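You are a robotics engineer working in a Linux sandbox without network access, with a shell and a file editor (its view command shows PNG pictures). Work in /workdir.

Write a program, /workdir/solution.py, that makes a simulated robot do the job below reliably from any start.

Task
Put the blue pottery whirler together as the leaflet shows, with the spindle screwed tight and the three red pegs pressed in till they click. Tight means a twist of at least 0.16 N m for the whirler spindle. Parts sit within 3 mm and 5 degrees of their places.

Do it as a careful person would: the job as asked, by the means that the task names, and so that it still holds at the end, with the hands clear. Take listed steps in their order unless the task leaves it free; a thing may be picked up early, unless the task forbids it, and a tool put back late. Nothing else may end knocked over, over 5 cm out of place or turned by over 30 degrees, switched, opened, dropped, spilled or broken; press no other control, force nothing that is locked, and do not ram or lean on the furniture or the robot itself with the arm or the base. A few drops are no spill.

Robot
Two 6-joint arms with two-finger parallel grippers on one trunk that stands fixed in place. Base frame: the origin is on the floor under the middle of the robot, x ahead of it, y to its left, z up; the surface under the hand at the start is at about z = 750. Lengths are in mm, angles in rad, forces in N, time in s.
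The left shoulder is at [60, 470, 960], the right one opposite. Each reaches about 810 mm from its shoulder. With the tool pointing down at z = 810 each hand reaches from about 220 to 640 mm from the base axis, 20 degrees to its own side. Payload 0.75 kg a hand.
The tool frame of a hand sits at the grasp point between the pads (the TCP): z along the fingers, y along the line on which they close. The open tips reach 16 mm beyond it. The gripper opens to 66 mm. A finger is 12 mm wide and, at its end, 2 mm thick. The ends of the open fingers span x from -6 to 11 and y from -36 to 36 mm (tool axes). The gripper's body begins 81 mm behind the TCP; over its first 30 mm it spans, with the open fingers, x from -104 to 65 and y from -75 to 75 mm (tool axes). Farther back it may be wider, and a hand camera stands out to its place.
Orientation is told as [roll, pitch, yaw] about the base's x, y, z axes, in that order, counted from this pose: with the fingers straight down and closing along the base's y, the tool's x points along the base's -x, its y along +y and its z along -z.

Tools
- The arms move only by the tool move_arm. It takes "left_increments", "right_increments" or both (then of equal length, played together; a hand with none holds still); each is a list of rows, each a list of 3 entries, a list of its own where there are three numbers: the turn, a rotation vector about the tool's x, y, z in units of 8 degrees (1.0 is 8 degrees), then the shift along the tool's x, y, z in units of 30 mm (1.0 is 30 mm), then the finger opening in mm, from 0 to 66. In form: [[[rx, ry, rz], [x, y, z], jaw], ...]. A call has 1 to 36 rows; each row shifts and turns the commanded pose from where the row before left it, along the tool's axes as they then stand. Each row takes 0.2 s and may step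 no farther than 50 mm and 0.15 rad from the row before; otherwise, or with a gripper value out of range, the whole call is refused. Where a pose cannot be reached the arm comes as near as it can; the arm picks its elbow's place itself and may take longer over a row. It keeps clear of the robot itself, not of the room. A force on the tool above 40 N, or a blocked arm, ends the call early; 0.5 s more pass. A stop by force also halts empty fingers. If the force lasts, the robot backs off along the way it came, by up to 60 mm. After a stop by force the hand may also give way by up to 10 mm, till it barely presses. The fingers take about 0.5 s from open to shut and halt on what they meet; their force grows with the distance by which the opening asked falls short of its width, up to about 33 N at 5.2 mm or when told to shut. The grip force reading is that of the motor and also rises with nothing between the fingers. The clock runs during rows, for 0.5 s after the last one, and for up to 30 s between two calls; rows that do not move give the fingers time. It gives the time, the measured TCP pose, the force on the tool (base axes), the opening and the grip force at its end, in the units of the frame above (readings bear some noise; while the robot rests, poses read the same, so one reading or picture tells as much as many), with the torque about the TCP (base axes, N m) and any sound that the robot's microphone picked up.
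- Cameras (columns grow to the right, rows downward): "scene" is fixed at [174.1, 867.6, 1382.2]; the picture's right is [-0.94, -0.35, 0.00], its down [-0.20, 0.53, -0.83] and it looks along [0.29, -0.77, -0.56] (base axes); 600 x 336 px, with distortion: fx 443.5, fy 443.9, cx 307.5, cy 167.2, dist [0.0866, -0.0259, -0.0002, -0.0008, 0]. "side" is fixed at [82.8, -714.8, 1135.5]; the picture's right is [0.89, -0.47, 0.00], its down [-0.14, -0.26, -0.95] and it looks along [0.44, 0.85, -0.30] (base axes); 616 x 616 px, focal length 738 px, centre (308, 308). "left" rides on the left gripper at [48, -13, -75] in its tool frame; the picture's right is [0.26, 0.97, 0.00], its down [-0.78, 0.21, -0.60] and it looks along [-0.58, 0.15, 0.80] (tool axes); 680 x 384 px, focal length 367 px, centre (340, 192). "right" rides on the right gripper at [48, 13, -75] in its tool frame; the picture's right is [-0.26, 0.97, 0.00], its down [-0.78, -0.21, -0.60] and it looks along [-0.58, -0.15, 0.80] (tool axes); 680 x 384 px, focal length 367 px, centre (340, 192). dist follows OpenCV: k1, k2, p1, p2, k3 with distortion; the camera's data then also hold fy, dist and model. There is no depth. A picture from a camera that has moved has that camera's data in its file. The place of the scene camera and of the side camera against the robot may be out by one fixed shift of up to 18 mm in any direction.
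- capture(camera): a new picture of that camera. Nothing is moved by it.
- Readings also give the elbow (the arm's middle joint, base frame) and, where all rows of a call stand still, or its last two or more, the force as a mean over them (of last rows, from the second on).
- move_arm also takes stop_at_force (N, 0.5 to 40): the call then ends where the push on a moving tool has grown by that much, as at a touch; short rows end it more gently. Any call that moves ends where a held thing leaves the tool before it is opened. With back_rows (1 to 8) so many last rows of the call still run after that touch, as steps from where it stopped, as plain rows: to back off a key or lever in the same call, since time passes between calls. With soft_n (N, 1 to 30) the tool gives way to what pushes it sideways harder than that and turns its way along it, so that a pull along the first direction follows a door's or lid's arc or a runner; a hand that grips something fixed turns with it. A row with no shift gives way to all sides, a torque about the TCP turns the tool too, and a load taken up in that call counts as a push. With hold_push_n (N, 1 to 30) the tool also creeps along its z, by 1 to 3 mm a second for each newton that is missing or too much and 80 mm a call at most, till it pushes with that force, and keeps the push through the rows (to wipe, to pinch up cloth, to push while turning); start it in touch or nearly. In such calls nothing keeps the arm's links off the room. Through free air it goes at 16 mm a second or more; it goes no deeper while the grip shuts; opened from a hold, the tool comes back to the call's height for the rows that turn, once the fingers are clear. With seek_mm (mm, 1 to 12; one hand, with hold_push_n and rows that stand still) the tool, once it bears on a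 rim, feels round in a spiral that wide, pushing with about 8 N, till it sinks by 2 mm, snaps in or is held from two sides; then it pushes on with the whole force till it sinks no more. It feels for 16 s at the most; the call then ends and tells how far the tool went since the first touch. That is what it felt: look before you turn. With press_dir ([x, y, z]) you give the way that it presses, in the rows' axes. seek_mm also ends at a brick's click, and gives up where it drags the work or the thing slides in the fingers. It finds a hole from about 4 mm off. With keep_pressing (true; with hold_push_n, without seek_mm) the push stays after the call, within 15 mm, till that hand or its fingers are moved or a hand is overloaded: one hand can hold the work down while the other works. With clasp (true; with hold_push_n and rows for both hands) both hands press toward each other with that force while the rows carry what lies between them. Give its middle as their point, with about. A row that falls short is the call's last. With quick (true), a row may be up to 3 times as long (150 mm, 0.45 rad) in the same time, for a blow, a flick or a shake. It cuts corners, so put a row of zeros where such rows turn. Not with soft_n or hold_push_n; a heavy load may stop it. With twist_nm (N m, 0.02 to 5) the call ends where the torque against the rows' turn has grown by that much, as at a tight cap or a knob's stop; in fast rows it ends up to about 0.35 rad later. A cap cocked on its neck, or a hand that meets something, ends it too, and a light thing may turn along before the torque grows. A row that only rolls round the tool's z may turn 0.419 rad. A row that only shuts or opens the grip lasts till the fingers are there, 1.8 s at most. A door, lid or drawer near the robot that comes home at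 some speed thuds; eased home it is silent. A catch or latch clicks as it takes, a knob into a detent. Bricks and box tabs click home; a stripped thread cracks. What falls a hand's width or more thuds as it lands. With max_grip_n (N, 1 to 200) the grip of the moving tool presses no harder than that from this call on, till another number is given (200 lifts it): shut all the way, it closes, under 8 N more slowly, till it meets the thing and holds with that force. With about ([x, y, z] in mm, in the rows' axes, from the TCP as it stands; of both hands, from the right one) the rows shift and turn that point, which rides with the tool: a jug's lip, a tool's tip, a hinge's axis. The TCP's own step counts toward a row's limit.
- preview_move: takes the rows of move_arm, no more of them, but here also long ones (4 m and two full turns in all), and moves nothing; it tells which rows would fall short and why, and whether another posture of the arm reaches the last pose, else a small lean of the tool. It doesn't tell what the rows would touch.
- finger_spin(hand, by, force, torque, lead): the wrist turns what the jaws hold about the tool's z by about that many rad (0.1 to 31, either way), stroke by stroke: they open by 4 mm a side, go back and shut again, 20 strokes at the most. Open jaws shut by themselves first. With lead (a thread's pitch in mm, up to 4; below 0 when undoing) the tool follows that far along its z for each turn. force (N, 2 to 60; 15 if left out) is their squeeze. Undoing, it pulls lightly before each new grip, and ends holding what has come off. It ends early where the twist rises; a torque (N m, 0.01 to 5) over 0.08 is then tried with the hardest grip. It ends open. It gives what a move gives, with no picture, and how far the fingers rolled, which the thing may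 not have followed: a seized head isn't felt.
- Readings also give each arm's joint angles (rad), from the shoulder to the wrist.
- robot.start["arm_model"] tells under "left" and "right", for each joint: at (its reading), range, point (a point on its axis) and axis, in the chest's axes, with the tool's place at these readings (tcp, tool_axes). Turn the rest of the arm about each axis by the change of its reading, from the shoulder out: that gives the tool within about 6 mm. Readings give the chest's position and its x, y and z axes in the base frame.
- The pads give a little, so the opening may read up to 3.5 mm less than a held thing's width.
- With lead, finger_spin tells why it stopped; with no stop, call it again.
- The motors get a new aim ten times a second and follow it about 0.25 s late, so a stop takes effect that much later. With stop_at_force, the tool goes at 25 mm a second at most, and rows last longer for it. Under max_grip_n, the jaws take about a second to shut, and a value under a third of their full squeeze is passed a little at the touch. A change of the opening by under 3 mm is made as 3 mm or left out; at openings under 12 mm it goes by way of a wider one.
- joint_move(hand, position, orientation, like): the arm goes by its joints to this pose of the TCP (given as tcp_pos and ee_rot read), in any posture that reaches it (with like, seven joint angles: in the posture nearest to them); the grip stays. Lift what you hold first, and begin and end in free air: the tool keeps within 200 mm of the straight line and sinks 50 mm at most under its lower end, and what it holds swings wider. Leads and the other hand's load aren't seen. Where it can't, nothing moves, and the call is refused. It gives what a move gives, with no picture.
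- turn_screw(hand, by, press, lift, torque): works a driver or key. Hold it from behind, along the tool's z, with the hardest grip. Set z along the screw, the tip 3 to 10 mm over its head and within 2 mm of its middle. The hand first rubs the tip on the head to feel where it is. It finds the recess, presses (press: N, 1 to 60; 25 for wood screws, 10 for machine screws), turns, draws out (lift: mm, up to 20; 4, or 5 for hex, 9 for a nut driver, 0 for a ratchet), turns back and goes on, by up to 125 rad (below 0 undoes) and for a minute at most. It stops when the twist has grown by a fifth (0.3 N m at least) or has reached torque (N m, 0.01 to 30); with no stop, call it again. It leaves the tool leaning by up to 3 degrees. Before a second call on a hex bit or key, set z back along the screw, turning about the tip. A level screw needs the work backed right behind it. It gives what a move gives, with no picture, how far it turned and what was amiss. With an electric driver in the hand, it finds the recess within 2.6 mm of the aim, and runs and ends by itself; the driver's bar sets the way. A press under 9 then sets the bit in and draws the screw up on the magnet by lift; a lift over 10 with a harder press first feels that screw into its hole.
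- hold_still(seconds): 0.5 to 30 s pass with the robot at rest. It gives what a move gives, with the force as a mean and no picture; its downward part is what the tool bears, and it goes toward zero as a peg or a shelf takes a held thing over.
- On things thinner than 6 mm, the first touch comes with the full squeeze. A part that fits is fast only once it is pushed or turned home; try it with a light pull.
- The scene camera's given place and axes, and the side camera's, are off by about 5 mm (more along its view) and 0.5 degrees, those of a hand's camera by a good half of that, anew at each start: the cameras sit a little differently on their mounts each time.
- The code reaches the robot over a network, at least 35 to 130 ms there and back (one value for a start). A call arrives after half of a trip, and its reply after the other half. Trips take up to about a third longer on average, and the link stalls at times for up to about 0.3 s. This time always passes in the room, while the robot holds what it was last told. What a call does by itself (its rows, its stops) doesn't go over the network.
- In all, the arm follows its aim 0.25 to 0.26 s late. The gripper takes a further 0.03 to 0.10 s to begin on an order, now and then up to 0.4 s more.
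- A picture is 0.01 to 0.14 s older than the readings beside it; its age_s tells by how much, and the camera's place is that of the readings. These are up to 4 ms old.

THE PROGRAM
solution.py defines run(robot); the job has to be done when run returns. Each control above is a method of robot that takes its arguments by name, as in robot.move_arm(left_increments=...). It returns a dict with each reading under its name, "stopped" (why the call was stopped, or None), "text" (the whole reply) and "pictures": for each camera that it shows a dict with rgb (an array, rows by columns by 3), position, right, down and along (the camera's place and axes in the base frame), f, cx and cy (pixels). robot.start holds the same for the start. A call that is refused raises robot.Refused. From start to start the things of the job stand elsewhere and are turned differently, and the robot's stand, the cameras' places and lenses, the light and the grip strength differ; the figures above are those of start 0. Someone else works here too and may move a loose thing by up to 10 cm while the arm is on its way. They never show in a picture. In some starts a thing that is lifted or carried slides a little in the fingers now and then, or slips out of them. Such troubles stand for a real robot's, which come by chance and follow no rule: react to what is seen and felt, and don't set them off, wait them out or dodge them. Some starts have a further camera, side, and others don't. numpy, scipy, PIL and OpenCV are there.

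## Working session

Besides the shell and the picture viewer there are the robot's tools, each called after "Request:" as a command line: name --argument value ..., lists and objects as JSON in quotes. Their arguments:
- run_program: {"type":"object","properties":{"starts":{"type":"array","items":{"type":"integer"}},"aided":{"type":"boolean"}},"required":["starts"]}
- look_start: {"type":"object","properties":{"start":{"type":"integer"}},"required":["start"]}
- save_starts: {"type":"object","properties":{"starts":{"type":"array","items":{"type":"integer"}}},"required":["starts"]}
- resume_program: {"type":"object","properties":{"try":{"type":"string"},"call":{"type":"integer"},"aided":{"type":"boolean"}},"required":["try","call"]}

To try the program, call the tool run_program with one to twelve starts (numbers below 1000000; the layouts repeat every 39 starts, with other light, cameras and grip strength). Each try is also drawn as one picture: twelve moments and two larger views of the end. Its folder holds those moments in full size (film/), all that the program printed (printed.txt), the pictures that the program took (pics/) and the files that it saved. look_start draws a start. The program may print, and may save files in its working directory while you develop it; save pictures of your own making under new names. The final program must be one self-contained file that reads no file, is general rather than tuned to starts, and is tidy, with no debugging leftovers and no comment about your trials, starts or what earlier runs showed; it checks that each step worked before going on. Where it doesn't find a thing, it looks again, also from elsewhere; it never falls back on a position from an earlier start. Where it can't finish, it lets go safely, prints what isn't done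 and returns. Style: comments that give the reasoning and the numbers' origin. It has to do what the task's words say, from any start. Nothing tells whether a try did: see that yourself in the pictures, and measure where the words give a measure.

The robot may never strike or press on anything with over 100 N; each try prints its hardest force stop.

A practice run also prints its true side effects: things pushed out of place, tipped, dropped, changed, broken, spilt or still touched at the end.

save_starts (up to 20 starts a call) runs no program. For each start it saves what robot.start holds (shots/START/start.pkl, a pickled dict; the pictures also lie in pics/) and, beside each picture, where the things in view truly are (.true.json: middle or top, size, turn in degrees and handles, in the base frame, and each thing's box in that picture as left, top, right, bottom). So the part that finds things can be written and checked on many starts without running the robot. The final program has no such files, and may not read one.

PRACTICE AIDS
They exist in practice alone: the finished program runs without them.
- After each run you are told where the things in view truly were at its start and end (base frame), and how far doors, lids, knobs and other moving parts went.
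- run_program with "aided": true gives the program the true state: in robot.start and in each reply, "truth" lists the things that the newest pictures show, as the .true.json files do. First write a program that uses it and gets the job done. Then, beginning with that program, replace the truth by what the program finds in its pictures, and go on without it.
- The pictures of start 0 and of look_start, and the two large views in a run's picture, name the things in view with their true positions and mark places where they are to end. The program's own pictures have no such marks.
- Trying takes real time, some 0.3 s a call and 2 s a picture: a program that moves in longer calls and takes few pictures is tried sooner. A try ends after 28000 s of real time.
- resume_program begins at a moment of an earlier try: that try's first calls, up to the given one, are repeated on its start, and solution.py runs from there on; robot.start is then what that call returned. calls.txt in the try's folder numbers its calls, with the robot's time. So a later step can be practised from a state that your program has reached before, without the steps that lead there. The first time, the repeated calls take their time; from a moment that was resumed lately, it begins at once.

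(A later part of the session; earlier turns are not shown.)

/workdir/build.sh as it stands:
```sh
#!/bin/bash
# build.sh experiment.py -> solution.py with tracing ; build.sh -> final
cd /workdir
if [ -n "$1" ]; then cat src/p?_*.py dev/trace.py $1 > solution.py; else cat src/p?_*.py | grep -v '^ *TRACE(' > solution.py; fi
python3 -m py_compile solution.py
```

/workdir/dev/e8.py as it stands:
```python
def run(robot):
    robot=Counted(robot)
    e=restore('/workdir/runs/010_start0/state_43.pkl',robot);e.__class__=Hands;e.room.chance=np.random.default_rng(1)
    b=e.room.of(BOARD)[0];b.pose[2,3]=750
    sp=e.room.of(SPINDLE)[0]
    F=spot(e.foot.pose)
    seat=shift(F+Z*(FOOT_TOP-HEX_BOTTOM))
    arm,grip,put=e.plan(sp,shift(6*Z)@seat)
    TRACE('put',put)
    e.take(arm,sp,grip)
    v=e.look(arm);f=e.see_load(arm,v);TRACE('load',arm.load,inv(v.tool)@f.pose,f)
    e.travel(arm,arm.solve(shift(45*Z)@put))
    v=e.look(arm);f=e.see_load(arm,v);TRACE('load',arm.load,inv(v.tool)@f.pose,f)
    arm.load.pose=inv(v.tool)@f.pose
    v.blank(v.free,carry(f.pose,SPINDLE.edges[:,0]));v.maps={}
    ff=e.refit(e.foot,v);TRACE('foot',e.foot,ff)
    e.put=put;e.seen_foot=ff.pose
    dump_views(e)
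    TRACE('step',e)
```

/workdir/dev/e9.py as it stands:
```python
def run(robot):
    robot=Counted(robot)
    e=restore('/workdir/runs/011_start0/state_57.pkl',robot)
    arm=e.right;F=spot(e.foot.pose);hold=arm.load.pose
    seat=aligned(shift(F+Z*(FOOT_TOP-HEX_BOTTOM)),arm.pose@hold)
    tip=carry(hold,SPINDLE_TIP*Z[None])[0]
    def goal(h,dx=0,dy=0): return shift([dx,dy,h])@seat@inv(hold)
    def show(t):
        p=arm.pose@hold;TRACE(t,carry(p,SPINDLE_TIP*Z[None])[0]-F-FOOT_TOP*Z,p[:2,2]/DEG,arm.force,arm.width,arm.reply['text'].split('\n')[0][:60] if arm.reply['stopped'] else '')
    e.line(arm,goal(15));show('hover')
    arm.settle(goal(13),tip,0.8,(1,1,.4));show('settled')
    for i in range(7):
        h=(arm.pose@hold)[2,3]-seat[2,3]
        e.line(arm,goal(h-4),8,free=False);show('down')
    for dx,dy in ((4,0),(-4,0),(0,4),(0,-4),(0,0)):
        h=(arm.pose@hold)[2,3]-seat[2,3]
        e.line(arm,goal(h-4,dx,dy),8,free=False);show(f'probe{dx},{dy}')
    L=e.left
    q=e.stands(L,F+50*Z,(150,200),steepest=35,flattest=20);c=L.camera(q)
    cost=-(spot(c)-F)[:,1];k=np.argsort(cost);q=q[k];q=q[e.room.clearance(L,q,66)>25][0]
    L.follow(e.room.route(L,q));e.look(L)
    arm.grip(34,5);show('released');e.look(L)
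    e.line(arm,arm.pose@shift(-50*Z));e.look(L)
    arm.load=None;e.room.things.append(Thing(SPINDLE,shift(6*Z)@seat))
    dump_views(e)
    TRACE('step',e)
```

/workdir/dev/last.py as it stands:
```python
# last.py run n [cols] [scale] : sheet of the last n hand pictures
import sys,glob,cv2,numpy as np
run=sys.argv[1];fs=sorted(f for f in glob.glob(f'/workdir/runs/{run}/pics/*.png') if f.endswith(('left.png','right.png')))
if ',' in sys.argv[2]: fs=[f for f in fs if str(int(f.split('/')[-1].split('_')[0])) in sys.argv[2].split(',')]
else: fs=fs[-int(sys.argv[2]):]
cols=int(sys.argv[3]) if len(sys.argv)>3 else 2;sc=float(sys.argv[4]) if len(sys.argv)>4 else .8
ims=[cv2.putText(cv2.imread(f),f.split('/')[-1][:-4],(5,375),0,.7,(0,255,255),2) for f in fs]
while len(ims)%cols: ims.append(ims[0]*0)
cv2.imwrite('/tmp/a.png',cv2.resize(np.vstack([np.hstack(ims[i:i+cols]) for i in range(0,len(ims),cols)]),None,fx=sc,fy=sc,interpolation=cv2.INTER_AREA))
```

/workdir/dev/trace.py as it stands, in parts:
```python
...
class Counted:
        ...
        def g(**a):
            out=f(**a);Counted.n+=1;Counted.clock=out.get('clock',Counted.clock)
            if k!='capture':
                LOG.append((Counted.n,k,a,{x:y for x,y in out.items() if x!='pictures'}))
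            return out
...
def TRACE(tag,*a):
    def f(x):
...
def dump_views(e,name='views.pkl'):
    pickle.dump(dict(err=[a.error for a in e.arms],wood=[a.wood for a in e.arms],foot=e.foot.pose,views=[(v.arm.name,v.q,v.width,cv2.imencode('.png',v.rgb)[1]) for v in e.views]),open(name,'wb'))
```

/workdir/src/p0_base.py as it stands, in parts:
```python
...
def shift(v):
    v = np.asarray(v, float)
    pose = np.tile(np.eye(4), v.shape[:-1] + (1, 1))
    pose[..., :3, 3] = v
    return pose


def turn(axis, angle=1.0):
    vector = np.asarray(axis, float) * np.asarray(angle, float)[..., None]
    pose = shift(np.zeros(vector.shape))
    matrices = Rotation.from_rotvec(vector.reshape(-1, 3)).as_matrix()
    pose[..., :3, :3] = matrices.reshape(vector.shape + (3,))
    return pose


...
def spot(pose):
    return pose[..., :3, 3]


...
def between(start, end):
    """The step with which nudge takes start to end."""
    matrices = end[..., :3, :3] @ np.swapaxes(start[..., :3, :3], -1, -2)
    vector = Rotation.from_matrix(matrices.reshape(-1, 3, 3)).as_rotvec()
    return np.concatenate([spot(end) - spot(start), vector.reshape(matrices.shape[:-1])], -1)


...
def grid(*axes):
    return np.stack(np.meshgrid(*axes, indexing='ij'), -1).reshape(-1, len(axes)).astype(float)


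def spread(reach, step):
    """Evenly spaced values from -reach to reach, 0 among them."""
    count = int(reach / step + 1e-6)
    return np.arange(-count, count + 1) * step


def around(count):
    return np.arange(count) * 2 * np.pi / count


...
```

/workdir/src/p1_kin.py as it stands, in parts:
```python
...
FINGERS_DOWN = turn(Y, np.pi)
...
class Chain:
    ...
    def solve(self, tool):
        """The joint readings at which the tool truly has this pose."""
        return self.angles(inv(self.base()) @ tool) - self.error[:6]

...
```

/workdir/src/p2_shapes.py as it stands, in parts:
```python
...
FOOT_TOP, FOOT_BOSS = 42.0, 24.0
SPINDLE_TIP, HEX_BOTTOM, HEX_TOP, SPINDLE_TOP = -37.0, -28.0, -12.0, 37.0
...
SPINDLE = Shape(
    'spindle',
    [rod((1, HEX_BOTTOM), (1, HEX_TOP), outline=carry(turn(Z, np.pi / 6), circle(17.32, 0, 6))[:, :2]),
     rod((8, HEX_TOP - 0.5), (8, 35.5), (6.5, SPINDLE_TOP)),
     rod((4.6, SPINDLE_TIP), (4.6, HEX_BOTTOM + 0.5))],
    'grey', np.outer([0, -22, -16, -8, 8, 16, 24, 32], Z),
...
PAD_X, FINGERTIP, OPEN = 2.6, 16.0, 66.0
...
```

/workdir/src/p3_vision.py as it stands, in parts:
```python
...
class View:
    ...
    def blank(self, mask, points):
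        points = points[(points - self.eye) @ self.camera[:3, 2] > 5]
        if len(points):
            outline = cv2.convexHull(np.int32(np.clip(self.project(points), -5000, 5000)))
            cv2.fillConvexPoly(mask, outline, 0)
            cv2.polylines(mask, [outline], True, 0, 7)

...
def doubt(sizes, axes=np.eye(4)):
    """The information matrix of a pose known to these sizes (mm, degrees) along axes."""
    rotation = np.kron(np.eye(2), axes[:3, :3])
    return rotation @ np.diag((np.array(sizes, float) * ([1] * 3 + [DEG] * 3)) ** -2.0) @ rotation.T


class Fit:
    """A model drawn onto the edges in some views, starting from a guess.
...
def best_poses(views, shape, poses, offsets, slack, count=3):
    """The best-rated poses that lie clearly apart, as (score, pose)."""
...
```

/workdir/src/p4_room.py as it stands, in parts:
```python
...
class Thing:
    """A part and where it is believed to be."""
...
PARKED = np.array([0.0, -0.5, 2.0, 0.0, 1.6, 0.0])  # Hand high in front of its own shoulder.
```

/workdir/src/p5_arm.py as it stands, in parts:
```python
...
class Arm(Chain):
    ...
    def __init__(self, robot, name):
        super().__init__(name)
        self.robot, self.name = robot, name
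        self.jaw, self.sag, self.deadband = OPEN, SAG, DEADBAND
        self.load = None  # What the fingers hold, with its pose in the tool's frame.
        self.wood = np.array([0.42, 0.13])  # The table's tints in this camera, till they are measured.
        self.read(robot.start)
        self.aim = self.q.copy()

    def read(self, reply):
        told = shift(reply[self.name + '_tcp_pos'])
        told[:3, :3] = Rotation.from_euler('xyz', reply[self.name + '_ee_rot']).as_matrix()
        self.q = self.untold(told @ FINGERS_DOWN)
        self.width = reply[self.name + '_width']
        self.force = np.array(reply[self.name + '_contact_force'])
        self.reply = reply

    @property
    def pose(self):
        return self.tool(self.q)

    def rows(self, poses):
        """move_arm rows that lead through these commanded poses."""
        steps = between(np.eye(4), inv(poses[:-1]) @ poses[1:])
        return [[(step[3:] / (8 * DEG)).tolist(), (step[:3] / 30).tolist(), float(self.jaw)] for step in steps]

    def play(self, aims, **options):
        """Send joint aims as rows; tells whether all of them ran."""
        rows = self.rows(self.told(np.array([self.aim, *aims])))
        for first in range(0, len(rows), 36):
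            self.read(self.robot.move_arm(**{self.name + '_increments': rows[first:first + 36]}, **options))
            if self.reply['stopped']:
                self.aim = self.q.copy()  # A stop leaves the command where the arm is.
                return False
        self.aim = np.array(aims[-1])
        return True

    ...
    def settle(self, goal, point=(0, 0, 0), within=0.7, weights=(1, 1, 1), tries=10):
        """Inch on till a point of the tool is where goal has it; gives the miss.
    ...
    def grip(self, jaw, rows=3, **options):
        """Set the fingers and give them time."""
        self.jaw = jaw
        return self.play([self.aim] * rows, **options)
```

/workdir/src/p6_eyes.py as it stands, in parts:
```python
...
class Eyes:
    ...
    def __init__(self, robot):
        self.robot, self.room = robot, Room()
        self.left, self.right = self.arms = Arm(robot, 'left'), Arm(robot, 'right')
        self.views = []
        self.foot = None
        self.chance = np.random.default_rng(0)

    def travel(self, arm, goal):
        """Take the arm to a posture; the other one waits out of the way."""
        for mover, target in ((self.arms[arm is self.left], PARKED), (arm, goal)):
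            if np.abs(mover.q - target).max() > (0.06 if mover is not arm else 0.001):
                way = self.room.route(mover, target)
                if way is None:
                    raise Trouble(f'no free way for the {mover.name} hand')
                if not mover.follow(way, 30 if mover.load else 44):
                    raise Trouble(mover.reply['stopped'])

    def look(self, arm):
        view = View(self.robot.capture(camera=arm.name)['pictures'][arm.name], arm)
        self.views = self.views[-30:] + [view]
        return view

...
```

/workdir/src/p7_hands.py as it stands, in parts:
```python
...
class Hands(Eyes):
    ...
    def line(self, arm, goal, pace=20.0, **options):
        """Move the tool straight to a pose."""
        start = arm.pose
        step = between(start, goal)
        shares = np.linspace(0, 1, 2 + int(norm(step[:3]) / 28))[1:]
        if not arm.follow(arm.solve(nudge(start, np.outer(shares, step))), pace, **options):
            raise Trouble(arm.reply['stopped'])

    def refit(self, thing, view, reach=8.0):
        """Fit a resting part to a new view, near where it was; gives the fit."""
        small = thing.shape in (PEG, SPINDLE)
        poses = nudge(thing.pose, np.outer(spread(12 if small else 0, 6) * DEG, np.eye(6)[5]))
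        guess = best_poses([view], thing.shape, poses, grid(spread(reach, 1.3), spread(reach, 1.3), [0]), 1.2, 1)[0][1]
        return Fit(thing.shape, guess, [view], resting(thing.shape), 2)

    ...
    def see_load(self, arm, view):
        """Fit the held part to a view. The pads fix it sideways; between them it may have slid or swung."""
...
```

Request:
resume_program --try "runs/011_start0" --call 57

```text
start 0: the program crashed; ended at 150 s after 0 calls; force stops 0; side effects: none; picture: runs/013_start0/film.png
truly, at the start (base frame, mm): bearing washer middle [360.0, -115.0, 779.0], turned 90.0 degrees; ball ring middle [435.0, -115.0, 780.0], turned 90.0 degrees; bearing washer middle [510.0, -115.0, 779.0], turned 90.0 degrees; spoked whirler head middle [488.0, 314.0, 770.0], turned -133.0 degrees; whirler spindle middle [315.0, -166.0, 763.0], turned 85.0 degrees; centring peg middle [334.0, 22.0, 758.0], turned -149.0 degrees; centring peg middle [316.0, 171.0, 758.0], turned -140.0 degrees; centring peg middle [641.0, -187.0, 758.0], turned 162.0 degrees; whirler parts board middle [450.0, -85.0, 765.0], turned -90.0 degrees; cast whirler foot middle [460.0, 115.0, 771.0], turned -90.0 degrees
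truly, at the end (base frame, mm): bearing washer middle [360.0, -115.0, 779.0], turned 90.0 degrees; ball ring middle [435.0, -115.0, 780.0], turned 90.0 degrees; bearing washer middle [510.0, -115.0, 779.0], turned 90.0 degrees; spoked whirler head middle [488.0, 314.0, 770.0], turned -133.0 degrees; whirler spindle middle [282.0, -33.0, 763.0], turned -50.0 degrees; centring peg middle [334.0, 22.0, 758.0], turned -149.0 degrees; centring peg middle [316.0, 171.0, 758.0], turned -140.0 degrees; centring peg middle [641.0, -187.0, 758.0], turned 162.0 degrees; whirler parts board middle [450.0, -85.0, 765.0], turned -90.0 degrees; cast whirler foot middle [460.0, 115.0, 771.0], turned -90.0 degrees
Traceback (most recent call last):
  File "solution.py", line 1353, in run
    e=restore('/workdir/runs/011_start0/state_57.pkl',robot)
  File "solution.py", line 1347, in restore
    assert np.abs(a.q-q).max()<.04 and abs(a.width-w)<3,'replay differs'
           ^^^^^^^^^^^^^^^^^^^^^^^^^^^^^^^^^^^^^^^^^^^^
AssertionError: replay differs
```

```bash
cd /workdir; cat runs/013_start0/trace.txt
```

```text
#57 t0 c1 restore left [-6.4  -2.26  4.17  7.7   2.15  4.78] 0.00 None
#57 t0 c1 restore right [-253.29 -464.57  701.96 -868.94  648.16 1974.31] -14.90 None
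```

```bash
cd /workdir; python3 - <<'E'
p='/workdir/src/p5_arm.py';s=open(p).read()
s=s.replace("""            self.read(self.robot.move_arm(**{self.name + '_increments': rows[first:first + 36]}, **options))
""","""            self.report(self.robot.move_arm(**{self.name + '_increments': rows[first:first + 36]}, **options))
""").replace("""    @property
    def pose(self):""","""    def report(self, reply):
        \"\"\"A resting arm creeps too, so each reply is read for both.\"\"\"
        self.read(reply)
        self.other.read(reply)

    @property
    def pose(self):""").replace("        self.load = None  #","        self.other = None\n        self.load = None  #")
open(p,'w').write(s)
p='/workdir/src/p6_eyes.py';s=open(p).read()
s=s.replace("""        self.views = []
        self.foot = None
""","""        self.left.other, self.right.other = self.right, self.left
        self.views = []
        self.foot = None
""").replace("self.arms[arm is self.left], PARKED","arm.other, PARKED")
open(p,'w').write(s)
a=open('/workdir/dev/e8.py').read();b=open('/workdir/dev/e9.py').read()
a=a[:a.index("    v.blank(")].replace("    b=e.room","    e.left.other,e.right.other=e.right,e.left\n    b=e.room").replace("    v=e.look(arm);f=e.see_load(arm,v);TRACE('load',arm.load,inv(v.tool)@f.pose,f)\n    e.travel","    e.travel")
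open('/workdir/dev/e9.py','w').write(a+b[b.index("    arm=e.right"):].replace("arm=e.right;",""))
E
./build.sh dev/e9.py
```

```text
(no output)
```

Request:
resume_program --try "runs/010_start0" --call 43

```text
start 0: the program ran to its end; ended at 179 s after 35 calls; force stops 0; side effects: none; picture: runs/014_start0/film.png
truly, at the start (base frame, mm): bearing washer middle [360.0, -115.0, 779.0], turned 90.0 degrees; ball ring middle [435.0, -115.0, 780.0], turned 90.0 degrees; bearing washer middle [510.0, -115.0, 779.0], turned 90.0 degrees; spoked whirler head middle [488.0, 314.0, 770.0], turned -133.0 degrees; whirler spindle middle [315.0, -166.0, 763.0], turned 85.0 degrees; centring peg middle [334.0, 22.0, 758.0], turned -149.0 degrees; centring peg middle [316.0, 171.0, 758.0], turned -140.0 degrees; centring peg middle [641.0, -187.0, 758.0], turned 162.0 degrees; whirler parts board middle [450.0, -85.0, 765.0], turned -90.0 degrees; cast whirler foot middle [460.0, 115.0, 771.0], turned -90.0 degrees
truly, at the end (base frame, mm): bearing washer middle [360.0, -115.0, 779.0], turned 90.0 degrees; ball ring middle [435.0, -115.0, 780.0], turned 90.0 degrees; bearing washer middle [510.0, -115.0, 779.0], turned 90.0 degrees; spoked whirler head middle [488.0, 314.0, 770.0], turned -133.0 degrees; whirler spindle middle [461.0, 117.0, 829.0], turned 146.0 degrees; centring peg middle [334.0, 22.0, 758.0], turned -149.0 degrees; centring peg middle [316.0, 171.0, 758.0], turned -140.0 degrees; centring peg middle [641.0, -187.0, 758.0], turned 162.0 degrees; cast whirler foot middle [461.0, 117.0, 771.0], turned -89.0 degrees; whirler parts board middle [450.0, -85.0, 765.0], turned -90.0 degrees; leaflet middle [756.0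, 176.0, 883.0], turned -84.0 degrees
```

```bash
cd /workdir; cat runs/014_start0/trace.txt; python3 dev/last.py 014_start0 3 3 .7
```

```text
#43 t0 c1 restore left [-4.07  0.2   1.44  2.78  2.37  3.02] 0.00 None
#43 t0 c1 restore right [ 0.43 -0.25  0.18 -1.1  -2.21  0.01] 0.00 None
#43 t0 c1 plan <spindle [ 312.2  -168.45  762.88] z[ 0.99 -0.06 -0.15]> 2.89 right
#43 t0 c1 put P[459.6  100.91 837.05]z[ 0.16  0.9  -0.41]
#45 t138 c1 before <spindle [ 312.2  -168.45  762.88] z[ 0.99 -0.06 -0.15]> [spindle [ 310.91 -168.9   760.15] z[ 0.98 -0.1  -0.14] m0.88 v0.64 t0.97]
#47 t141 c1 near [-0.48 -0.76 -0.21  0.    0.   -0.  ]
#52 t145 c1 at [-1.4   0.25 -1.64 -0.    0.01  0.  ] [-1.2 -3.3  7.6]
#53 t147 c1 gripped 14.90 [-0.73 -0.16 -0.35 -0.    0.    0.01] [-2.2 -3.1  5.7]
#54 t148 c1 lifted 14.90 [ 0.3 -0.3 -7.2]
#56 t155 c2 load <spindle [ 6.75 -0.48 13.68] z[-0.91  0.01 -0.4 ]> P[ 6.88  0.46 12.76]z[-0.9   0.01 -0.44] [spindle [457.59 107.33 858.07] z[-0.   -0.02  1.  ] m0.80 v0.58 t0.74]
#57 t156 c2 hover [-0.56 -2.42 -0.51] [0.14 0.97] [-7.8 -8.8  2.2] 14.90 
#60 t159 c2 settled [-0.05  0.59  3.64] [ 0.28 -0.27] [-0.7 -0.8  0.6] 14.90 
#61 t160 c2 down [-0.48 -0.19 -2.28] [-0.28 -0.11] [2.6 3.2 1. ] 14.90 
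#62 t161 c2 down [-0.17  0.22 -2.47] [-0.24 -0.15] [-12.3 -16.1   8.9] 14.90 
#63 t162 c2 down [ 0.55  1.06 -2.48] [-0.31 -0.39] [-1.7 -5.1  6.1] 14.90 
#64 t162 c2 down [ 0.67  1.18 -2.47] [-0.31 -0.39] [-4.  -8.1  8.2] 14.90 
#65 t163 c2 down [ 0.5   1.06 -2.48] [-0.12 -0.18] [ -6.8 -10.9   9.1] 14.90 
#66 t164 c2 down [ 0.51  1.19 -2.52] [-0.13 -0.31] [-1.1 -4.6  7.8] 14.90 
#67 t165 c2 down [ 0.53  1.31 -2.47] [-0.14 -0.44] [-2.8 -5.2  7.4] 14.90 
#68 t166 c2 probe4,0 [ 1.1   1.69 -2.35] [-0.22 -0.19] [-12.4 -14.3   9. ] 14.90 
#69 t167 c2 probe-4,0 [ 0.3   0.62 -2.39] [-0.36 -0.49] [12.  13.1 -6.1] 14.90 
#70 t168 c2 probe0,4 [ 2.03  3.43 -2.26] [-0.39 -0.2 ] [-10.  -15.1   8.3] 14.90 
#71 t169 c2 probe0,-4 [ 0.47  0.8  -2.14] [-0.37 -0.58] [ 9.3 15.4 -5. ] 14.90 
#72 t170 c2 probe0,0 [ 0.77  1.7  -2.36] [-0.43 -0.42] [-11.2 -14.1   9.4] 14.90 
#75 t177 c2 released [ 2.1   0.58 -7.23] [-0.38 -0.01] [-6.9 -8.6  2.9] 33.70 
#78 t178 c2 step <<run_path>.Hands object at 0x7f1b800c6270>
```

View /tmp/a.png

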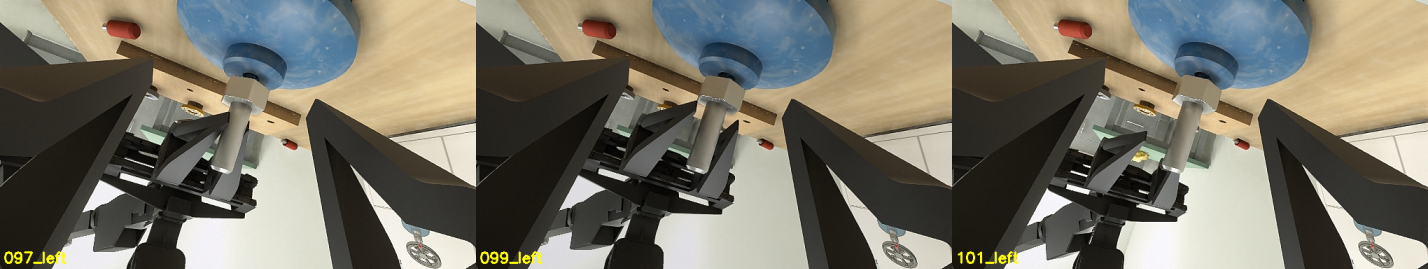

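```bash
cd /workdir; python3 - <<'E'
s=open('/workdir/dev/e9.py').read()
s=s[:s.index("    e.line(arm,goal(15))")]+'''    e.line(arm,goal(25));show('hover')
    arm.settle(goal(22),tip,2,(1,1,1));show('settled')
    arm.settle(goal(13),tip,0.8,(1,1,.4));show('settled')
    for i in range(3):
        h=(arm.pose@hold)[2,3]-seat[2,3]
        e.line(arm,goal(h-4),8,free=False);show('down')
    arm.grip(34,5);show('released')
    e.line(arm,arm.pose@shift(-50*Z))
    arm.load=None;sp=Thing(SPINDLE,shift(7*Z)@seat);e.room.things.append(sp)
    L=e.left
    tools=sp.pose@shift((HEX_TOP+6+FINGERTIP)*Z)@turn(Z,around(36))@FINGERS_DOWN
    q=L.solve(tools);k=np.abs(q[:,5]).argmin();g=tools[k]
    e.travel(L,L.solve(shift(60*Z)@g));v=e.look(L)
    ff=e.refit(e.foot,v);TRACE('foot',e.foot,ff)
    poses=sp.pose@turn(Z,around(36)[:6])
    gs=best_poses([v],SPINDLE,poses,grid(spread(4,1),spread(4,1),spread(4,2)),1,1)[0][1]
    f=Fit(SPINDLE,gs,[v],doubt([2,2,3,3,3,10]),1.5);TRACE('spindle',sp,f)
    g[:2,3]=spot(ff.pose)[:2]
    L.jaw=36;e.line(L,shift(10*Z)@g);m=L.settle(g,within=.7);TRACE('at',m,L.q)
    for i in range(4):
        r=robot.finger_spin(hand='left',by=10,force=25,torque=.25,lead=1.5);L.report(r)
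        TRACE('spin',between(g,L.pose),L.q,L.width,r['text'])
        e.look(L)
    dump_views(e)
    TRACE('step',e)
'''
open('/workdir/dev/e10.py','w').write(s)
E
./build.sh dev/e10.py
```

```text
(no output)
```

Request:
resume_program --try "runs/010_start0" --call 43

```text
start 0: the program ran to its end; ended at 284 s after 42 calls; force stops 0; side effects: bw spindle is still touched; picture: runs/015_start0/film.png
truly, at the start (base frame, mm): bearing washer middle [360.0, -115.0, 779.0], turned 90.0 degrees; ball ring middle [435.0, -115.0, 780.0], turned 90.0 degrees; bearing washer middle [510.0, -115.0, 779.0], turned 90.0 degrees; spoked whirler head middle [488.0, 314.0, 770.0], turned -133.0 degrees; whirler spindle middle [315.0, -166.0, 763.0], turned 85.0 degrees; centring peg middle [334.0, 22.0, 758.0], turned -149.0 degrees; centring peg middle [316.0, 171.0, 758.0], turned -140.0 degrees; centring peg middle [641.0, -187.0, 758.0], turned 162.0 degrees; whirler parts board middle [450.0, -85.0, 765.0], turned -90.0 degrees; cast whirler foot middle [460.0, 115.0, 771.0], turned -90.0 degrees
truly, at the end (base frame, mm): bearing washer middle [360.0, -115.0, 779.0], turned 90.0 degrees; ball ring middle [435.0, -115.0, 780.0], turned 90.0 degrees; bearing washer middle [510.0, -115.0, 779.0], turned 90.0 degrees; spoked whirler head middle [488.0, 314.0, 770.0], turned -133.0 degrees; whirler spindle middle [461.0, 116.0, 828.0], turned -22.0 degrees; centring peg middle [334.0, 22.0, 758.0], turned -149.0 degrees; centring peg middle [316.0, 171.0, 758.0], turned -140.0 degrees; centring peg middle [641.0, -187.0, 758.0], turned 162.0 degrees; cast whirler foot middle [461.0, 116.0, 771.0], turned -90.0 degrees; whirler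 parts board middle [450.0, -85.0, 765.0], turned -90.0 degrees; leaflet middle [756.0, 176.0, 883.0], turned -84.0 degrees
```

```bash
cd /workdir; tail -n +8 runs/015_start0/trace.txt; python3 dev/last.py 015_start0 5 3 .7
```

```text
#53 t146 c2 gripped 14.90 [-1.11 -0.48 -1.08  0.01  0.01 -0.  ] [ 1.8 -0.8  1.7]
#54 t148 c2 lifted 14.90 [ 0.  -0.4 -7.2]
#56 t154 c2 load <spindle [ 6.81 -0.84 14.3 ] z[-0.92 -0.   -0.4 ]> P[ 7.13  0.48 12.95]z[-0.92 -0.   -0.4 ] [spindle [455.77 107.83 860.  ] z[0.01 0.03 1.  ] m0.82 v0.58 t0.83]
#57 t156 c2 hover [ 0.36 -1.96 10.85] [-0.31  0.9 ] [-7.8 -8.9  2.7] 14.90 
#60 t158 c2 settled [ 0.25  0.26 13.46] [-0.1  -0.36] [ 2.   1.5 -0.9] 14.90 
#63 t161 c2 settled [-0.13 -0.46  3.67] [ 0.   -0.34] [ 1.6  1.3 -1. ] 14.90 
#64 t162 c2 down [-0.78 -0.31 -2.2 ] [ 0.21 -0.09] [ -7.9 -11.    4.5] 14.90 
#65 t163 c2 down [ 0.01  0.89 -2.1 ] [ 0.06 -0.48] [-5.3 -7.5  3.9] 14.90 
#66 t164 c2 down [ 0.51  1.53 -2.23] [-0.07 -0.58] [ 2.7 -0.4  5.7] 14.90 
#67 t165 c2 released [-2.28  1.59 -6.07] [ 0.01 -0.08] [1.3 0.6 2.6] 33.70 
#71 t176 c2 foot <foot [461.24 110.21 750.  ] z[0. 0. 1.]> [foot [461.53 111.55 750.14] z[-0.  0.  1.] m0.68 v0.75 t0.98]
#71 t176 c2 spindle <spindle [461.24 110.21 827.  ] z[0. 0. 1.]> [spindle [463.12 110.73 826.93] z[-0.04  0.02  1.  ] m0.81 v1.00 t0.97]
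#77 t182 c2 at [ 0.06  0.33 -0.22 -0.01  0.01 -0.  ] [ 0.72  0.77  1.12 -0.01  1.26  0.06]
#78 t219 c2 spin [-1.45  0.66  1.12  0.02  0.01 -3.12] [ 0.72  0.76  1.13 -0.02  1.26 -3.06] 14.90 clock: 219.1
left_tcp_pos: [460.3, 120.7, 839.3]
left_ee_rot: [-0.019, -0.016, 2.494]
left_contact_force: [6.8, -4.6, 3.4]
left_torque: [-0.03, 0.31, 0.04]
left_width: 14.9
left_gripper_force: 22.9
left_joint angles: [0.724, 0.764, 0.0, 1.134, -0.017, 1.26, -3.06]
left_elbow: [248.2, 304.0, 1135.1]
right_tcp_pos: [266.6, -469.5, 1072.3]
right_ee_rot: [0.021, -0.051, -0.005]
right_contact_force: [1.1, 0.4, -1.2]
right_torque: [0.06, -0.02, 0.05]
right_width: 33.7
right_gripper_force: 0.0
right_joint angles: [-0.019, -0.538, 0.0, 2.03, 0.023, 1.6, -0.014]
right_elbow: [-42.2, -467.9, 1248.0]
chest position: [-0.1, 0.0, 959.8]
chest axes: [[1.0, 0.0, 0.0001], [0.0, 1.0, 0.0], [-0.0001, 0.0, 1.0]]
fingers rolled: 3.107
strokes: 5
stopped: the arm has no room for the strokes
#80 t241 c2 spin [-1.17  0.43  0.94  0.04  0.02 -3.13] [ 0.73  0.76  1.14 -0.03  1.25 -3.06] 15.20 clock: 241.2
left_tcp_pos: [460.6, 120.5, 839.1]
left_ee_rot: [-0.03, -0.011, 2.489]
left_contact_force: [2.9, -2.0, 3.2]
left_torque: [-0.08, 0.29, 0.06]
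left_width: 15.2
left_gripper_force: 22.5
left_joint angles: [0.728, 0.763, 0.0, 1.138, -0.03, 1.253, -3.058]
left_elbow: [246.9, 303.0, 1135.9]
right_tcp_pos: [266.5, -469.6, 1072.4]
right_ee_rot: [0.021, -0.05, -0.007]
right_contact_force: [0.8, -0.3, -0.3]
right_torque: [0.03, 0.02, 0.03]
right_width: 33.7
right_gripper_force: 0.0
right_joint angles: [-0.021, -0.538, 0.0, 2.03, 0.023, 1.6, -0.014]
right_elbow: [-42.9, -468.0, 1248.1]
chest position: [-0.1, 0.0, 959.8]
chest axes: [[1.0, 0.0, 0.0001], [0.0, 1.0, 0.0], [-0.0001, 0.0, 1.0]]
fingers rolled: 0.052
strokes: 3
stopped: the arm has no room for the strokes
#82 t262 c2 spin [-0.78  0.31  0.66  0.05  0.02 -3.13] [ 0.73  0.76  1.14 -0.04  1.25 -3.06] 15.20 clock: 262.4
left_tcp_pos: [461.0, 120.4, 838.8]
left_ee_rot: [-0.035, -0.007, 2.486]
left_contact_force: [5.2, -2.4, 1.8]
left_torque: [-0.15, 0.31, 0.04]
left_width: 15.2
left_gripper_force: 22.5
left_joint angles: [0.73, 0.763, 0.0, 1.141, -0.037, 1.248, -3.058]
left_elbow: [246.0, 303.0, 1135.8]
right_tcp_pos: [266.5, -469.7, 1072.5]
right_ee_rot: [0.021, -0.05, -0.007]
right_contact_force: [0.5, 0.3, -1.2]
right_torque: [0.03, 0.01, 0.03]
right_width: 33.7
right_gripper_force: 0.1
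right_joint angles: [-0.021, -0.538, 0.0, 2.03, 0.023, 1.6, -0.014]
right_elbow: [-42.9, -468.0, 1248.1]
chest position: [-0.0, 0.0, 959.8]
chest axes: [[1.0, 0.0, 0.0], [0.0, 1.0, 0.0], [0.0, 0.0, 1.0]]
fingers rolled: 0.052
strokes: 3
stopped: the arm has no room for the strokes
#84 t284 c2 spin [-0.29 -0.11  0.48  0.06  0.02 -3.13] [ 0.73  0.76  1.14 -0.04  1.24 -3.05] 15.20 clock: 283.6
left_tcp_pos: [461.5, 120.0, 838.6]
left_ee_rot: [-0.037, -0.001, 2.485]
left_contact_force: [7.2, -5.3, 4.2]
left_torque: [-0.1, 0.32, -0.01]
left_width: 15.2
left_gripper_force: 22.9
left_joint angles: [0.731, 0.761, 0.0, 1.141, -0.038, 1.243, -3.056]
left_elbow: [246.0, 303.0, 1135.8]
right_tcp_pos: [266.4, -469.7, 1072.5]
right_ee_rot: [0.021, -0.05, -0.007]
right_contact_force: [-0.9, -0.1, 0.2]
right_torque: [0.0, -0.01, 0.02]
right_width: 33.7
right_gripper_force: 0.0
right_joint angles: [-0.021, -0.539, 0.0, 2.03, 0.023, 1.6, -0.014]
right_elbow: [-42.9, -468.0, 1248.1]
chest position: [-0.1, 0.0, 959.8]
chest axes: [[1.0, 0.0, 0.0001], [0.0, 1.0, 0.0], [-0.0001, 0.0, 1.0]]
fingers rolled: 0.052
strokes: 3
stopped: the arm has no room for the strokes
#85 t284 c3 step <<run_path>.Hands object at 0x7f5b8a2c6270>
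```

```bash
cd /workdir; python3 - <<'E'
s=open('/workdir/dev/e10.py').read()
s=s.replace("k=np.abs(q[:,5]).argmin()","k=np.abs(q[:,5]-2.7).argmin()")
s=s[:s.index("    for i in range(4):\n        r=robot")]+'''    def roll(to,step,**o):
        n=int(abs(to-L.aim[5])/step)+1;aims=np.tile(L.aim,(n,1));aims[:,5]=np.linspace(L.aim[5],to,n+1)[1:]
        return L.play(list(aims),**o)
    def rep(t): TRACE(t,between(g,L.pose)[:3],L.q[5],L.aim[5]-L.q[5],L.width,np.array(L.reply['left_torque']),L.force,L.reply['left_gripper_force'],L.reply['stopped'],[l for l in L.reply['text'].split('\\n')[18:]])
    for i in range(9):
        L.grip(0,3);rep('shut')
        ok=roll(-2.7,.2,twist_nm=.12);rep('rolled')
        if not ok: break
        L.grip(26,2);roll(2.7,.4);rep('back')
        v=e.look(L)
        poses=sp.pose@turn(Z,around(36)[:6])
        gs=best_poses([v],SPINDLE,poses,grid(spread(2,1),spread(2,1),np.arange(-9,2,1.5)),1,1)[0][1]
        f=Fit(SPINDLE,gs,[v],doubt([.5,.5,3,1,1,10]),1.5);TRACE('spindle',f)
    for i in range(10):
        if L.aim[5]<-2.9: break
        roll(L.aim[5]-.03,.03);rep('tighten')
        if abs(L.reply['left_torque'][2])>.4: break
    roll(L.q[5],.05);rep('relax')
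    L.grip(40,3);e.line(L,shift(70*Z)@L.pose);e.look(L)
    sp.pose=shift(F+Z*(FOOT_TOP-HEX_BOTTOM))
    dump_views(e)
    TRACE('step',e)
'''
open('/workdir/dev/e11.py','w').write(s)
E
./build.sh dev/e11.py
```

```text
(no output)
```

Request:
resume_program --try "runs/010_start0" --call 43

```text
start 0: the program ran to its end; ended at 297 s after 87 calls; force stops 0; side effects: none; picture: runs/016_start0/film.png
truly, at the start (base frame, mm): bearing washer middle [360.0, -115.0, 779.0], turned 90.0 degrees; ball ring middle [435.0, -115.0, 780.0], turned 90.0 degrees; bearing washer middle [510.0, -115.0, 779.0], turned 90.0 degrees; spoked whirler head middle [488.0, 314.0, 770.0], turned -133.0 degrees; whirler spindle middle [315.0, -166.0, 763.0], turned 85.0 degrees; centring peg middle [334.0, 22.0, 758.0], turned -149.0 degrees; centring peg middle [316.0, 171.0, 758.0], turned -140.0 degrees; centring peg middle [641.0, -187.0, 758.0], turned 162.0 degrees; whirler parts board middle [450.0, -85.0, 765.0], turned -90.0 degrees; cast whirler foot middle [460.0, 115.0, 771.0], turned -90.0 degrees
truly, at the end (base frame, mm): bearing washer middle [360.0, -115.0, 779.0], turned 90.0 degrees; ball ring middle [435.0, -115.0, 780.0], turned 90.0 degrees; bearing washer middle [510.0, -115.0, 779.0], turned 90.0 degrees; spoked whirler head middle [488.0, 314.0, 770.0], turned -133.0 degrees; whirler spindle middle [459.0, 115.0, 821.0], turned 111.0 degrees; centring peg middle [334.0, 22.0, 758.0], turned -149.0 degrees; centring peg middle [316.0, 171.0, 758.0], turned -140.0 degrees; centring peg middle [641.0, -187.0, 758.0], turned 162.0 degrees; cast whirler foot middle [459.0, 115.0, 771.0], turned -90.0 degrees; whirler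 parts board middle [450.0, -85.0, 765.0], turned -90.0 degrees; leaflet middle [756.0, 176.0, 883.0], turned -84.0 degrees
```

```bash
cd /workdir; tail -n +10 runs/016_start0/trace.txt | cut -c1-260; python3 dev/last.py 016_start0 3 3 .7
```

```text
#56 t154 c2 load <spindle [ 7.42 -1.69 14.13] z[-0.92  0.   -0.4 ]> P[ 7.23  0.42 12.92]z[-0.92  0.01 -0.4 ] [spindle [457.73 107.09 859.23] z[0.   0.03 1.  ] m0.83 v0.57 t0.82]
#57 t155 c2 hover [-1.12 -2.08  9.9 ] [0.36 0.84] [-7.1 -7.1  3. ] 14.90 
#59 t157 c2 settled [ 0.6  -0.57 13.04] [-0.08 -0.16] [ 0.8  1.5 -1. ] 14.90 
#65 t162 c2 settled [-0.24 -0.15  3.47] [0.29 0.27] [-6.2 -6.2 -0.8] 14.90 
#66 t163 c2 down [-0.66 -0.78 -1.06] [-0.2  -0.11] [2.9 2.5 0. ] 14.90 
#67 t164 c2 down [-0.51 -0.41 -2.27] [-0.29 -0.08] [ -8.2 -10.2   6.4] 14.90 
#68 t165 c2 down [-0.35  0.05 -2.22] [-0.38 -0.5 ] [ -9.2 -12.2   6.8] 14.90 
#69 t167 c2 released [ 0.18  0.36 -4.65] [-0.28 -0.4 ] [-7.3 -8.   3.6] 33.70 
#73 t178 c3 foot <foot [461.24 110.21 750.  ] z[0. 0. 1.]> [foot [461.13 109.73 750.08] z[-0.  0.  1.] m0.74 v0.74 t0.88]
#73 t178 c3 spindle <spindle [461.24 110.21 827.  ] z[0. 0. 1.]> [spindle [461.01 110.06 826.9 ] z[-0.01  0.01  1.  ] m0.82 v1.00 t0.97]
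#84 t188 c3 at [ 0.57  0.21 -0.26  0.01  0.01 -0.  ] [ 0.72  0.77  1.13 -0.    1.25  2.65]
#85 t189 c3 shut [-0.66  0.3   0.25] 2.65 0.00 14.90 [-0.09  0.02 -0.08] [-1.8  2.9  0.6] 32.60 None ['right_elbow: [-40.9, -467.9, 1249.0]', "left joints allow a turn about the tool's z of: [5.585, -0.349]", 'chest position: [-0.0, 0.0, 959.8]', 'chest axes: 
#86 t199 c3 rolled [-0.47  0.29 -0.86] -2.69 -0.01 14.90 [-0.11 -0.12  0.14] [-2.   1.1  1.2] 33.10 None ['chest position: [-0.0, 0.0, 959.8]', 'chest axes: [[1.0, 0.0, 0.0], [0.0, 1.0, 0.0], [0.0, 0.0, 1.0]]']
#88 t204 c3 back [-1.26  1.1  -1.38] 2.69 0.01 25.70 [ 0.01  0.09 -0.04] [ 1.7 -0.6  0.4] 0.10 None ['chest position: [-0.0, 0.0, 959.8]', 'chest axes: [[1.0, 0.0, 0.0], [0.0, 1.0, 0.0], [0.0, 0.0, 1.0]]']
#89 t204 c3 spindle [spindle [460.76 110.28 826.22] z[-0.01  0.01  1.  ] m0.75 v0.85 t0.88]
#90 t205 c3 shut [-1.06  1.09 -1.38] 2.70 -0.00 15.20 [ 0.03 -0.14 -0.07] [-1.6  2.   0.2] 33.00 None ['right_elbow: [-42.0, -468.2, 1248.0]', "left joints allow a turn about the tool's z of: [5.76, -0.349]", 'chest position: [-0.0, 0.0, 959.8]', 'chest axes: 
#91 t214 c3 rolled [-1.46  0.59 -2.48] -2.69 -0.01 14.90 [-0.1  -0.1   0.12] [-3.7  3.9  0.4] 33.10 None ['chest position: [-0.0, 0.0, 959.8]', 'chest axes: [[1.0, 0.0, 0.0], [0.0, 1.0, 0.0], [0.0, 0.0, 1.0]]']
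#93 t220 c3 back [-2.17  0.6  -2.09] 2.69 0.01 26.10 [-0.03  0.04 -0.11] [-3.3  3.   0.3] 0.20 None ['chest position: [-0.0, 0.0, 959.8]', 'chest axes: [[1.0, 0.0, 0.0], [0.0, 1.0, 0.0], [0.0, 0.0, 1.0]]']
#94 t220 c3 spindle [spindle [460.92 109.64 825.19] z[-0.  0.  1.] m0.85 v0.87 t0.90]
#95 t221 c3 shut [-1.36  0.79 -1.99] 2.69 0.01 15.20 [-0.05  0.01 -0.02] [-1.3  2.6 -0.8] 32.80 None ['right_elbow: [-42.0, -468.2, 1248.0]', "left joints allow a turn about the tool's z of: [5.76, -0.349]", 'chest position: [-0.0, 0.0, 959.8]', 'chest axes: [
#96 t231 c3 rolled [-1.56  0.59 -3.38] -2.69 -0.01 15.20 [0.   0.26 0.13] [ 6.6 -5.   4.6] 33.00 None ['chest position: [-0.1, 0.0, 959.8]', 'chest axes: [[1.0, 0.0, 0.0001], [0.0, 1.0, 0.0], [-0.0001, 0.0, 1.0]]']
#98 t236 c3 back [-0.88 -0.12 -2.36] 2.69 0.01 26.10 [ 0.1   0.06 -0.08] [ 3.2 -3.   0.6] 0.10 None ['chest position: [-0.0, 0.0, 959.8]', 'chest axes: [[1.0, 0.0, 0.0], [0.0, 1.0, 0.0], [0.0, 0.0, 1.0]]']
#99 t236 c3 spindle [spindle [460.64 110.2  823.7 ] z[-0.01  0.    1.  ] m0.80 v0.87 t0.90]
#100 t238 c3 shut [-0.97 -0.22 -2.35] 2.70 0.00 14.90 [ 0.11  0.07 -0.2 ] [ 4.6 -1.3 -0.2] 33.50 None ['right_elbow: [-42.0, -468.2, 1248.0]', "left joints allow a turn about the tool's z of: [5.76, -0.349]", 'chest position: [-0.0, 0.0, 959.8]', 'chest axes: 
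#101 t247 c3 rolled [-0.56  0.48 -3.67] -2.68 -0.02 14.90 [0.03 0.22 0.16] [ 8.  -7.6  0.6] 33.20 None ['chest position: [-0.1, 0.0, 959.8]', 'chest axes: [[1.0, 0.0, 0.0001], [0.0, 1.0, 0.0], [-0.0001, 0.0, 1.0]]']
#103 t252 c3 back [-1.75  1.19 -4.19] 2.69 0.01 25.70 [-0.11 -0.04 -0.07] [-0.4  1.5 -1.8] 0.00 None ['chest position: [-0.0, 0.0, 959.8]', 'chest axes: [[1.0, 0.0, 0.0], [0.0, 1.0, 0.0], [0.0, 0.0, 1.0]]']
#104 t252 c4 spindle [spindle [460.52 110.13 822.23] z[-0.    0.01  1.  ] m0.88 v0.89 t0.92]
#105 t253 c4 shut [-1.65  1.39 -4.1 ] 2.70 0.00 14.90 [-0.13  0.06 -0.1 ] [0.9 0.3 0.4] 33.10 None ['right_elbow: [-42.0, -468.2, 1248.0]', "left joints allow a turn about the tool's z of: [5.76, -0.349]", 'chest position: [-0.0, 0.0, 959.8]', 'chest axes: [[1
#106 t262 c4 rolled [-2.27  0.78 -5.51] -2.68 -0.02 14.90 [-0.19  0.03  0.19] [ 4.7 -3.8 -0.4] 33.00 None ['chest position: [-0.0, 0.0, 959.8]', 'chest axes: [[1.0, 0.0, 0.0], [0.0, 1.0, 0.0], [0.0, 0.0, 1.0]]']
#108 t267 c4 back [-2.77  0.59 -4.9 ] 2.69 0.01 25.70 [-0.07 -0.04 -0.1 ] [-3.   3.  -0.9] 0.10 None ['chest position: [-0.0, 0.0, 959.8]', 'chest axes: [[1.0, 0.0, 0.0], [0.0, 1.0, 0.0], [0.0, 0.0, 1.0]]']
#109 t267 c4 spindle [spindle [460.08 110.3  821.16] z[-0.    0.01  1.  ] m0.84 v0.91 t0.93]
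#110 t269 c4 shut [-1.66  0.98 -5.  ] 2.70 0.00 14.90 [ 0.25  0.11 -0.11] [ 7.5 -5.1  2.2] 32.30 None ['right_elbow: [-42.0, -468.2, 1248.0]', "left joints allow a turn about the tool's z of: [5.76, -0.349]", 'chest position: [-0.1, 0.0, 959.8]', 'chest axes: 
#111 t277 c4 rolled [-2.66  0.88 -5.81] -2.68 -0.02 14.90 [0.03 0.15 0.25] [ 6.6 -6.3  1.2] 33.40 None ['chest position: [-0.1, 0.0, 959.8]', 'chest axes: [[1.0, 0.0, 0.0001], [0.0, 1.0, 0.0], [-0.0001, 0.0, 1.0]]']
#113 t282 c4 back [-2.47  0.39 -4.9 ] 2.69 0.01 25.70 [ 0.    0.11 -0.04] [ 0.  -0.7  0.7] 0.20 None ['chest position: [-0.0, 0.0, 959.8]', 'chest axes: [[1.0, 0.0, 0.0], [0.0, 1.0, 0.0], [0.0, 0.0, 1.0]]']
#114 t282 c4 spindle [spindle [459.87 110.23 819.93] z[-0.    0.01  1.  ] m0.89 v0.90 t0.94]
#115 t284 c4 shut [-2.17  0.48 -4.79] 2.70 -0.00 14.90 [-0.17  0.04 -0.18] [-1.2  2.7  0.5] 33.00 None ['right_elbow: [-42.0, -468.2, 1248.0]', "left joints allow a turn about the tool's z of: [5.76, -0.349]", 'chest position: [-0.0, 0.0, 959.8]', 'chest axes:
#116 t285 c4 rolled [-2.07  0.59 -4.9 ] 2.36 0.00 14.90 [ 0.06  0.17 -0.16] [ 7.6 -7.3  2.8] 32.90 stopped in row 3 (left hand): the torque grew by the amount asked; the commanded pose is now the measured one ['chest position: [-0.1, 0.0, 959.8]', 'chest axes:
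#117 t286 c4 tighten [-2.06  0.49 -4.8 ] 2.35 -0.02 14.90 [ 0.02 -0.05  0.34] [ 4.1 -2.3 -1.3] 33.40 None ['chest position: [-0.0, 0.0, 959.8]', 'chest axes: [[1.0, 0.0, 0.0], [0.0, 1.0, 0.0], [0.0, 0.0, 1.0]]']
#118 t287 c4 tighten [-2.06  0.69 -4.8 ] 2.33 -0.03 14.90 [-0.17 -0.01  0.39] [-0.8  0.7 -0.5] 32.50 None ['chest position: [-0.0, 0.0, 959.8]', 'chest axes: [[1.0, 0.0, 0.0], [0.0, 1.0, 0.0], [0.0, 0.0, 1.0]]']
#119 t288 c4 tighten [-2.06  0.59 -4.79] 2.29 -0.02 14.90 [0.12 0.04 0.33] [ 2.9 -3.2  0. ] 33.30 None ['chest position: [-0.0, 0.0, 959.8]', 'chest axes: [[1.0, 0.0, 0.0], [0.0, 1.0, 0.0], [0.0, 0.0, 1.0]]']
#120 t288 c4 tighten [-2.06  0.69 -4.79] 2.26 -0.02 14.90 [-0.11  0.02  0.37] [-0.7  0.1 -0.1] 32.70 None ['chest position: [-0.0, 0.0, 959.8]', 'chest axes: [[1.0, 0.0, 0.0], [0.0, 1.0, 0.0], [0.0, 0.0, 1.0]]']
#121 t289 c4 tighten [-2.06  0.89 -4.8 ] 2.24 -0.03 14.90 [-0.12 -0.01  0.33] [-0.8  0.6 -0.3] 32.60 None ['chest position: [-0.0, 0.0, 959.8]', 'chest axes: [[1.0, 0.0, 0.0], [0.0, 1.0, 0.0], [0.0, 0.0, 1.0]]']
#122 t290 c4 tighten [-2.06  0.79 -4.8 ] 2.21 -0.02 15.20 [-0.08 -0.01  0.27] [ 1.3 -2.2 -0.8] 33.10 None ['chest position: [-0.0, 0.0, 959.8]', 'chest axes: [[1.0, 0.0, 0.0], [0.0, 1.0, 0.0], [0.0, 0.0, 1.0]]']
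#123 t291 c4 tighten [-2.06  0.59 -4.79] 2.17 -0.02 15.20 [0.11 0.03 0.26] [ 3.2 -3.1  0.9] 32.90 None ['chest position: [-0.0, 0.0, 959.8]', 'chest axes: [[1.0, 0.0, 0.0], [0.0, 1.0, 0.0], [0.0, 0.0, 1.0]]']
#124 t292 c4 tighten [-2.06  0.79 -4.8 ] 2.15 -0.03 15.20 [-0.15 -0.03  0.31] [-3.   2.5  0.6] 33.10 None ['chest position: [-0.0, 0.0, 959.8]', 'chest axes: [[1.0, 0.0, 0.0], [0.0, 1.0, 0.0], [0.0, 0.0, 1.0]]']
#125 t292 c4 tighten [-2.15  0.79 -4.79] 2.11 -0.02 15.20 [-0.08 -0.13  0.22] [-0.1  0.4 -0.2] 32.90 None ['chest position: [0.1, -0.1, 959.8]', 'chest axes: [[1.0, 0.0, -0.0001], [0.0, 1.0, 0.0001], [0.0001, -0.0001, 1.0]]']
#126 t293 c4 tighten [-1.85  1.09 -4.9 ] 2.08 -0.02 15.20 [-0.15 -0.1   0.22] [-5.4  6.1  0.5] 32.80 None ['chest position: [0.1, 0.0, 959.8]', 'chest axes: [[1.0, 0.0, -0.0002], [0.0, 1.0, 0.0], [0.0002, 0.0, 1.0]]']
#127 t294 c4 relax [-1.75  1.09 -4.99] 2.08 -0.00 15.20 [-0.17 -0.1  -0.16] [ 2.2 -2.8 -0.6] 32.90 None ['chest position: [-0.0, 0.0, 959.8]', 'chest axes: [[1.0, 0.0, 0.0], [0.0, 1.0, 0.0], [0.0, 0.0, 1.0]]']
#130 t297 c4 step <<run_path>.Hands object at 0x7f6d208c6270>
```

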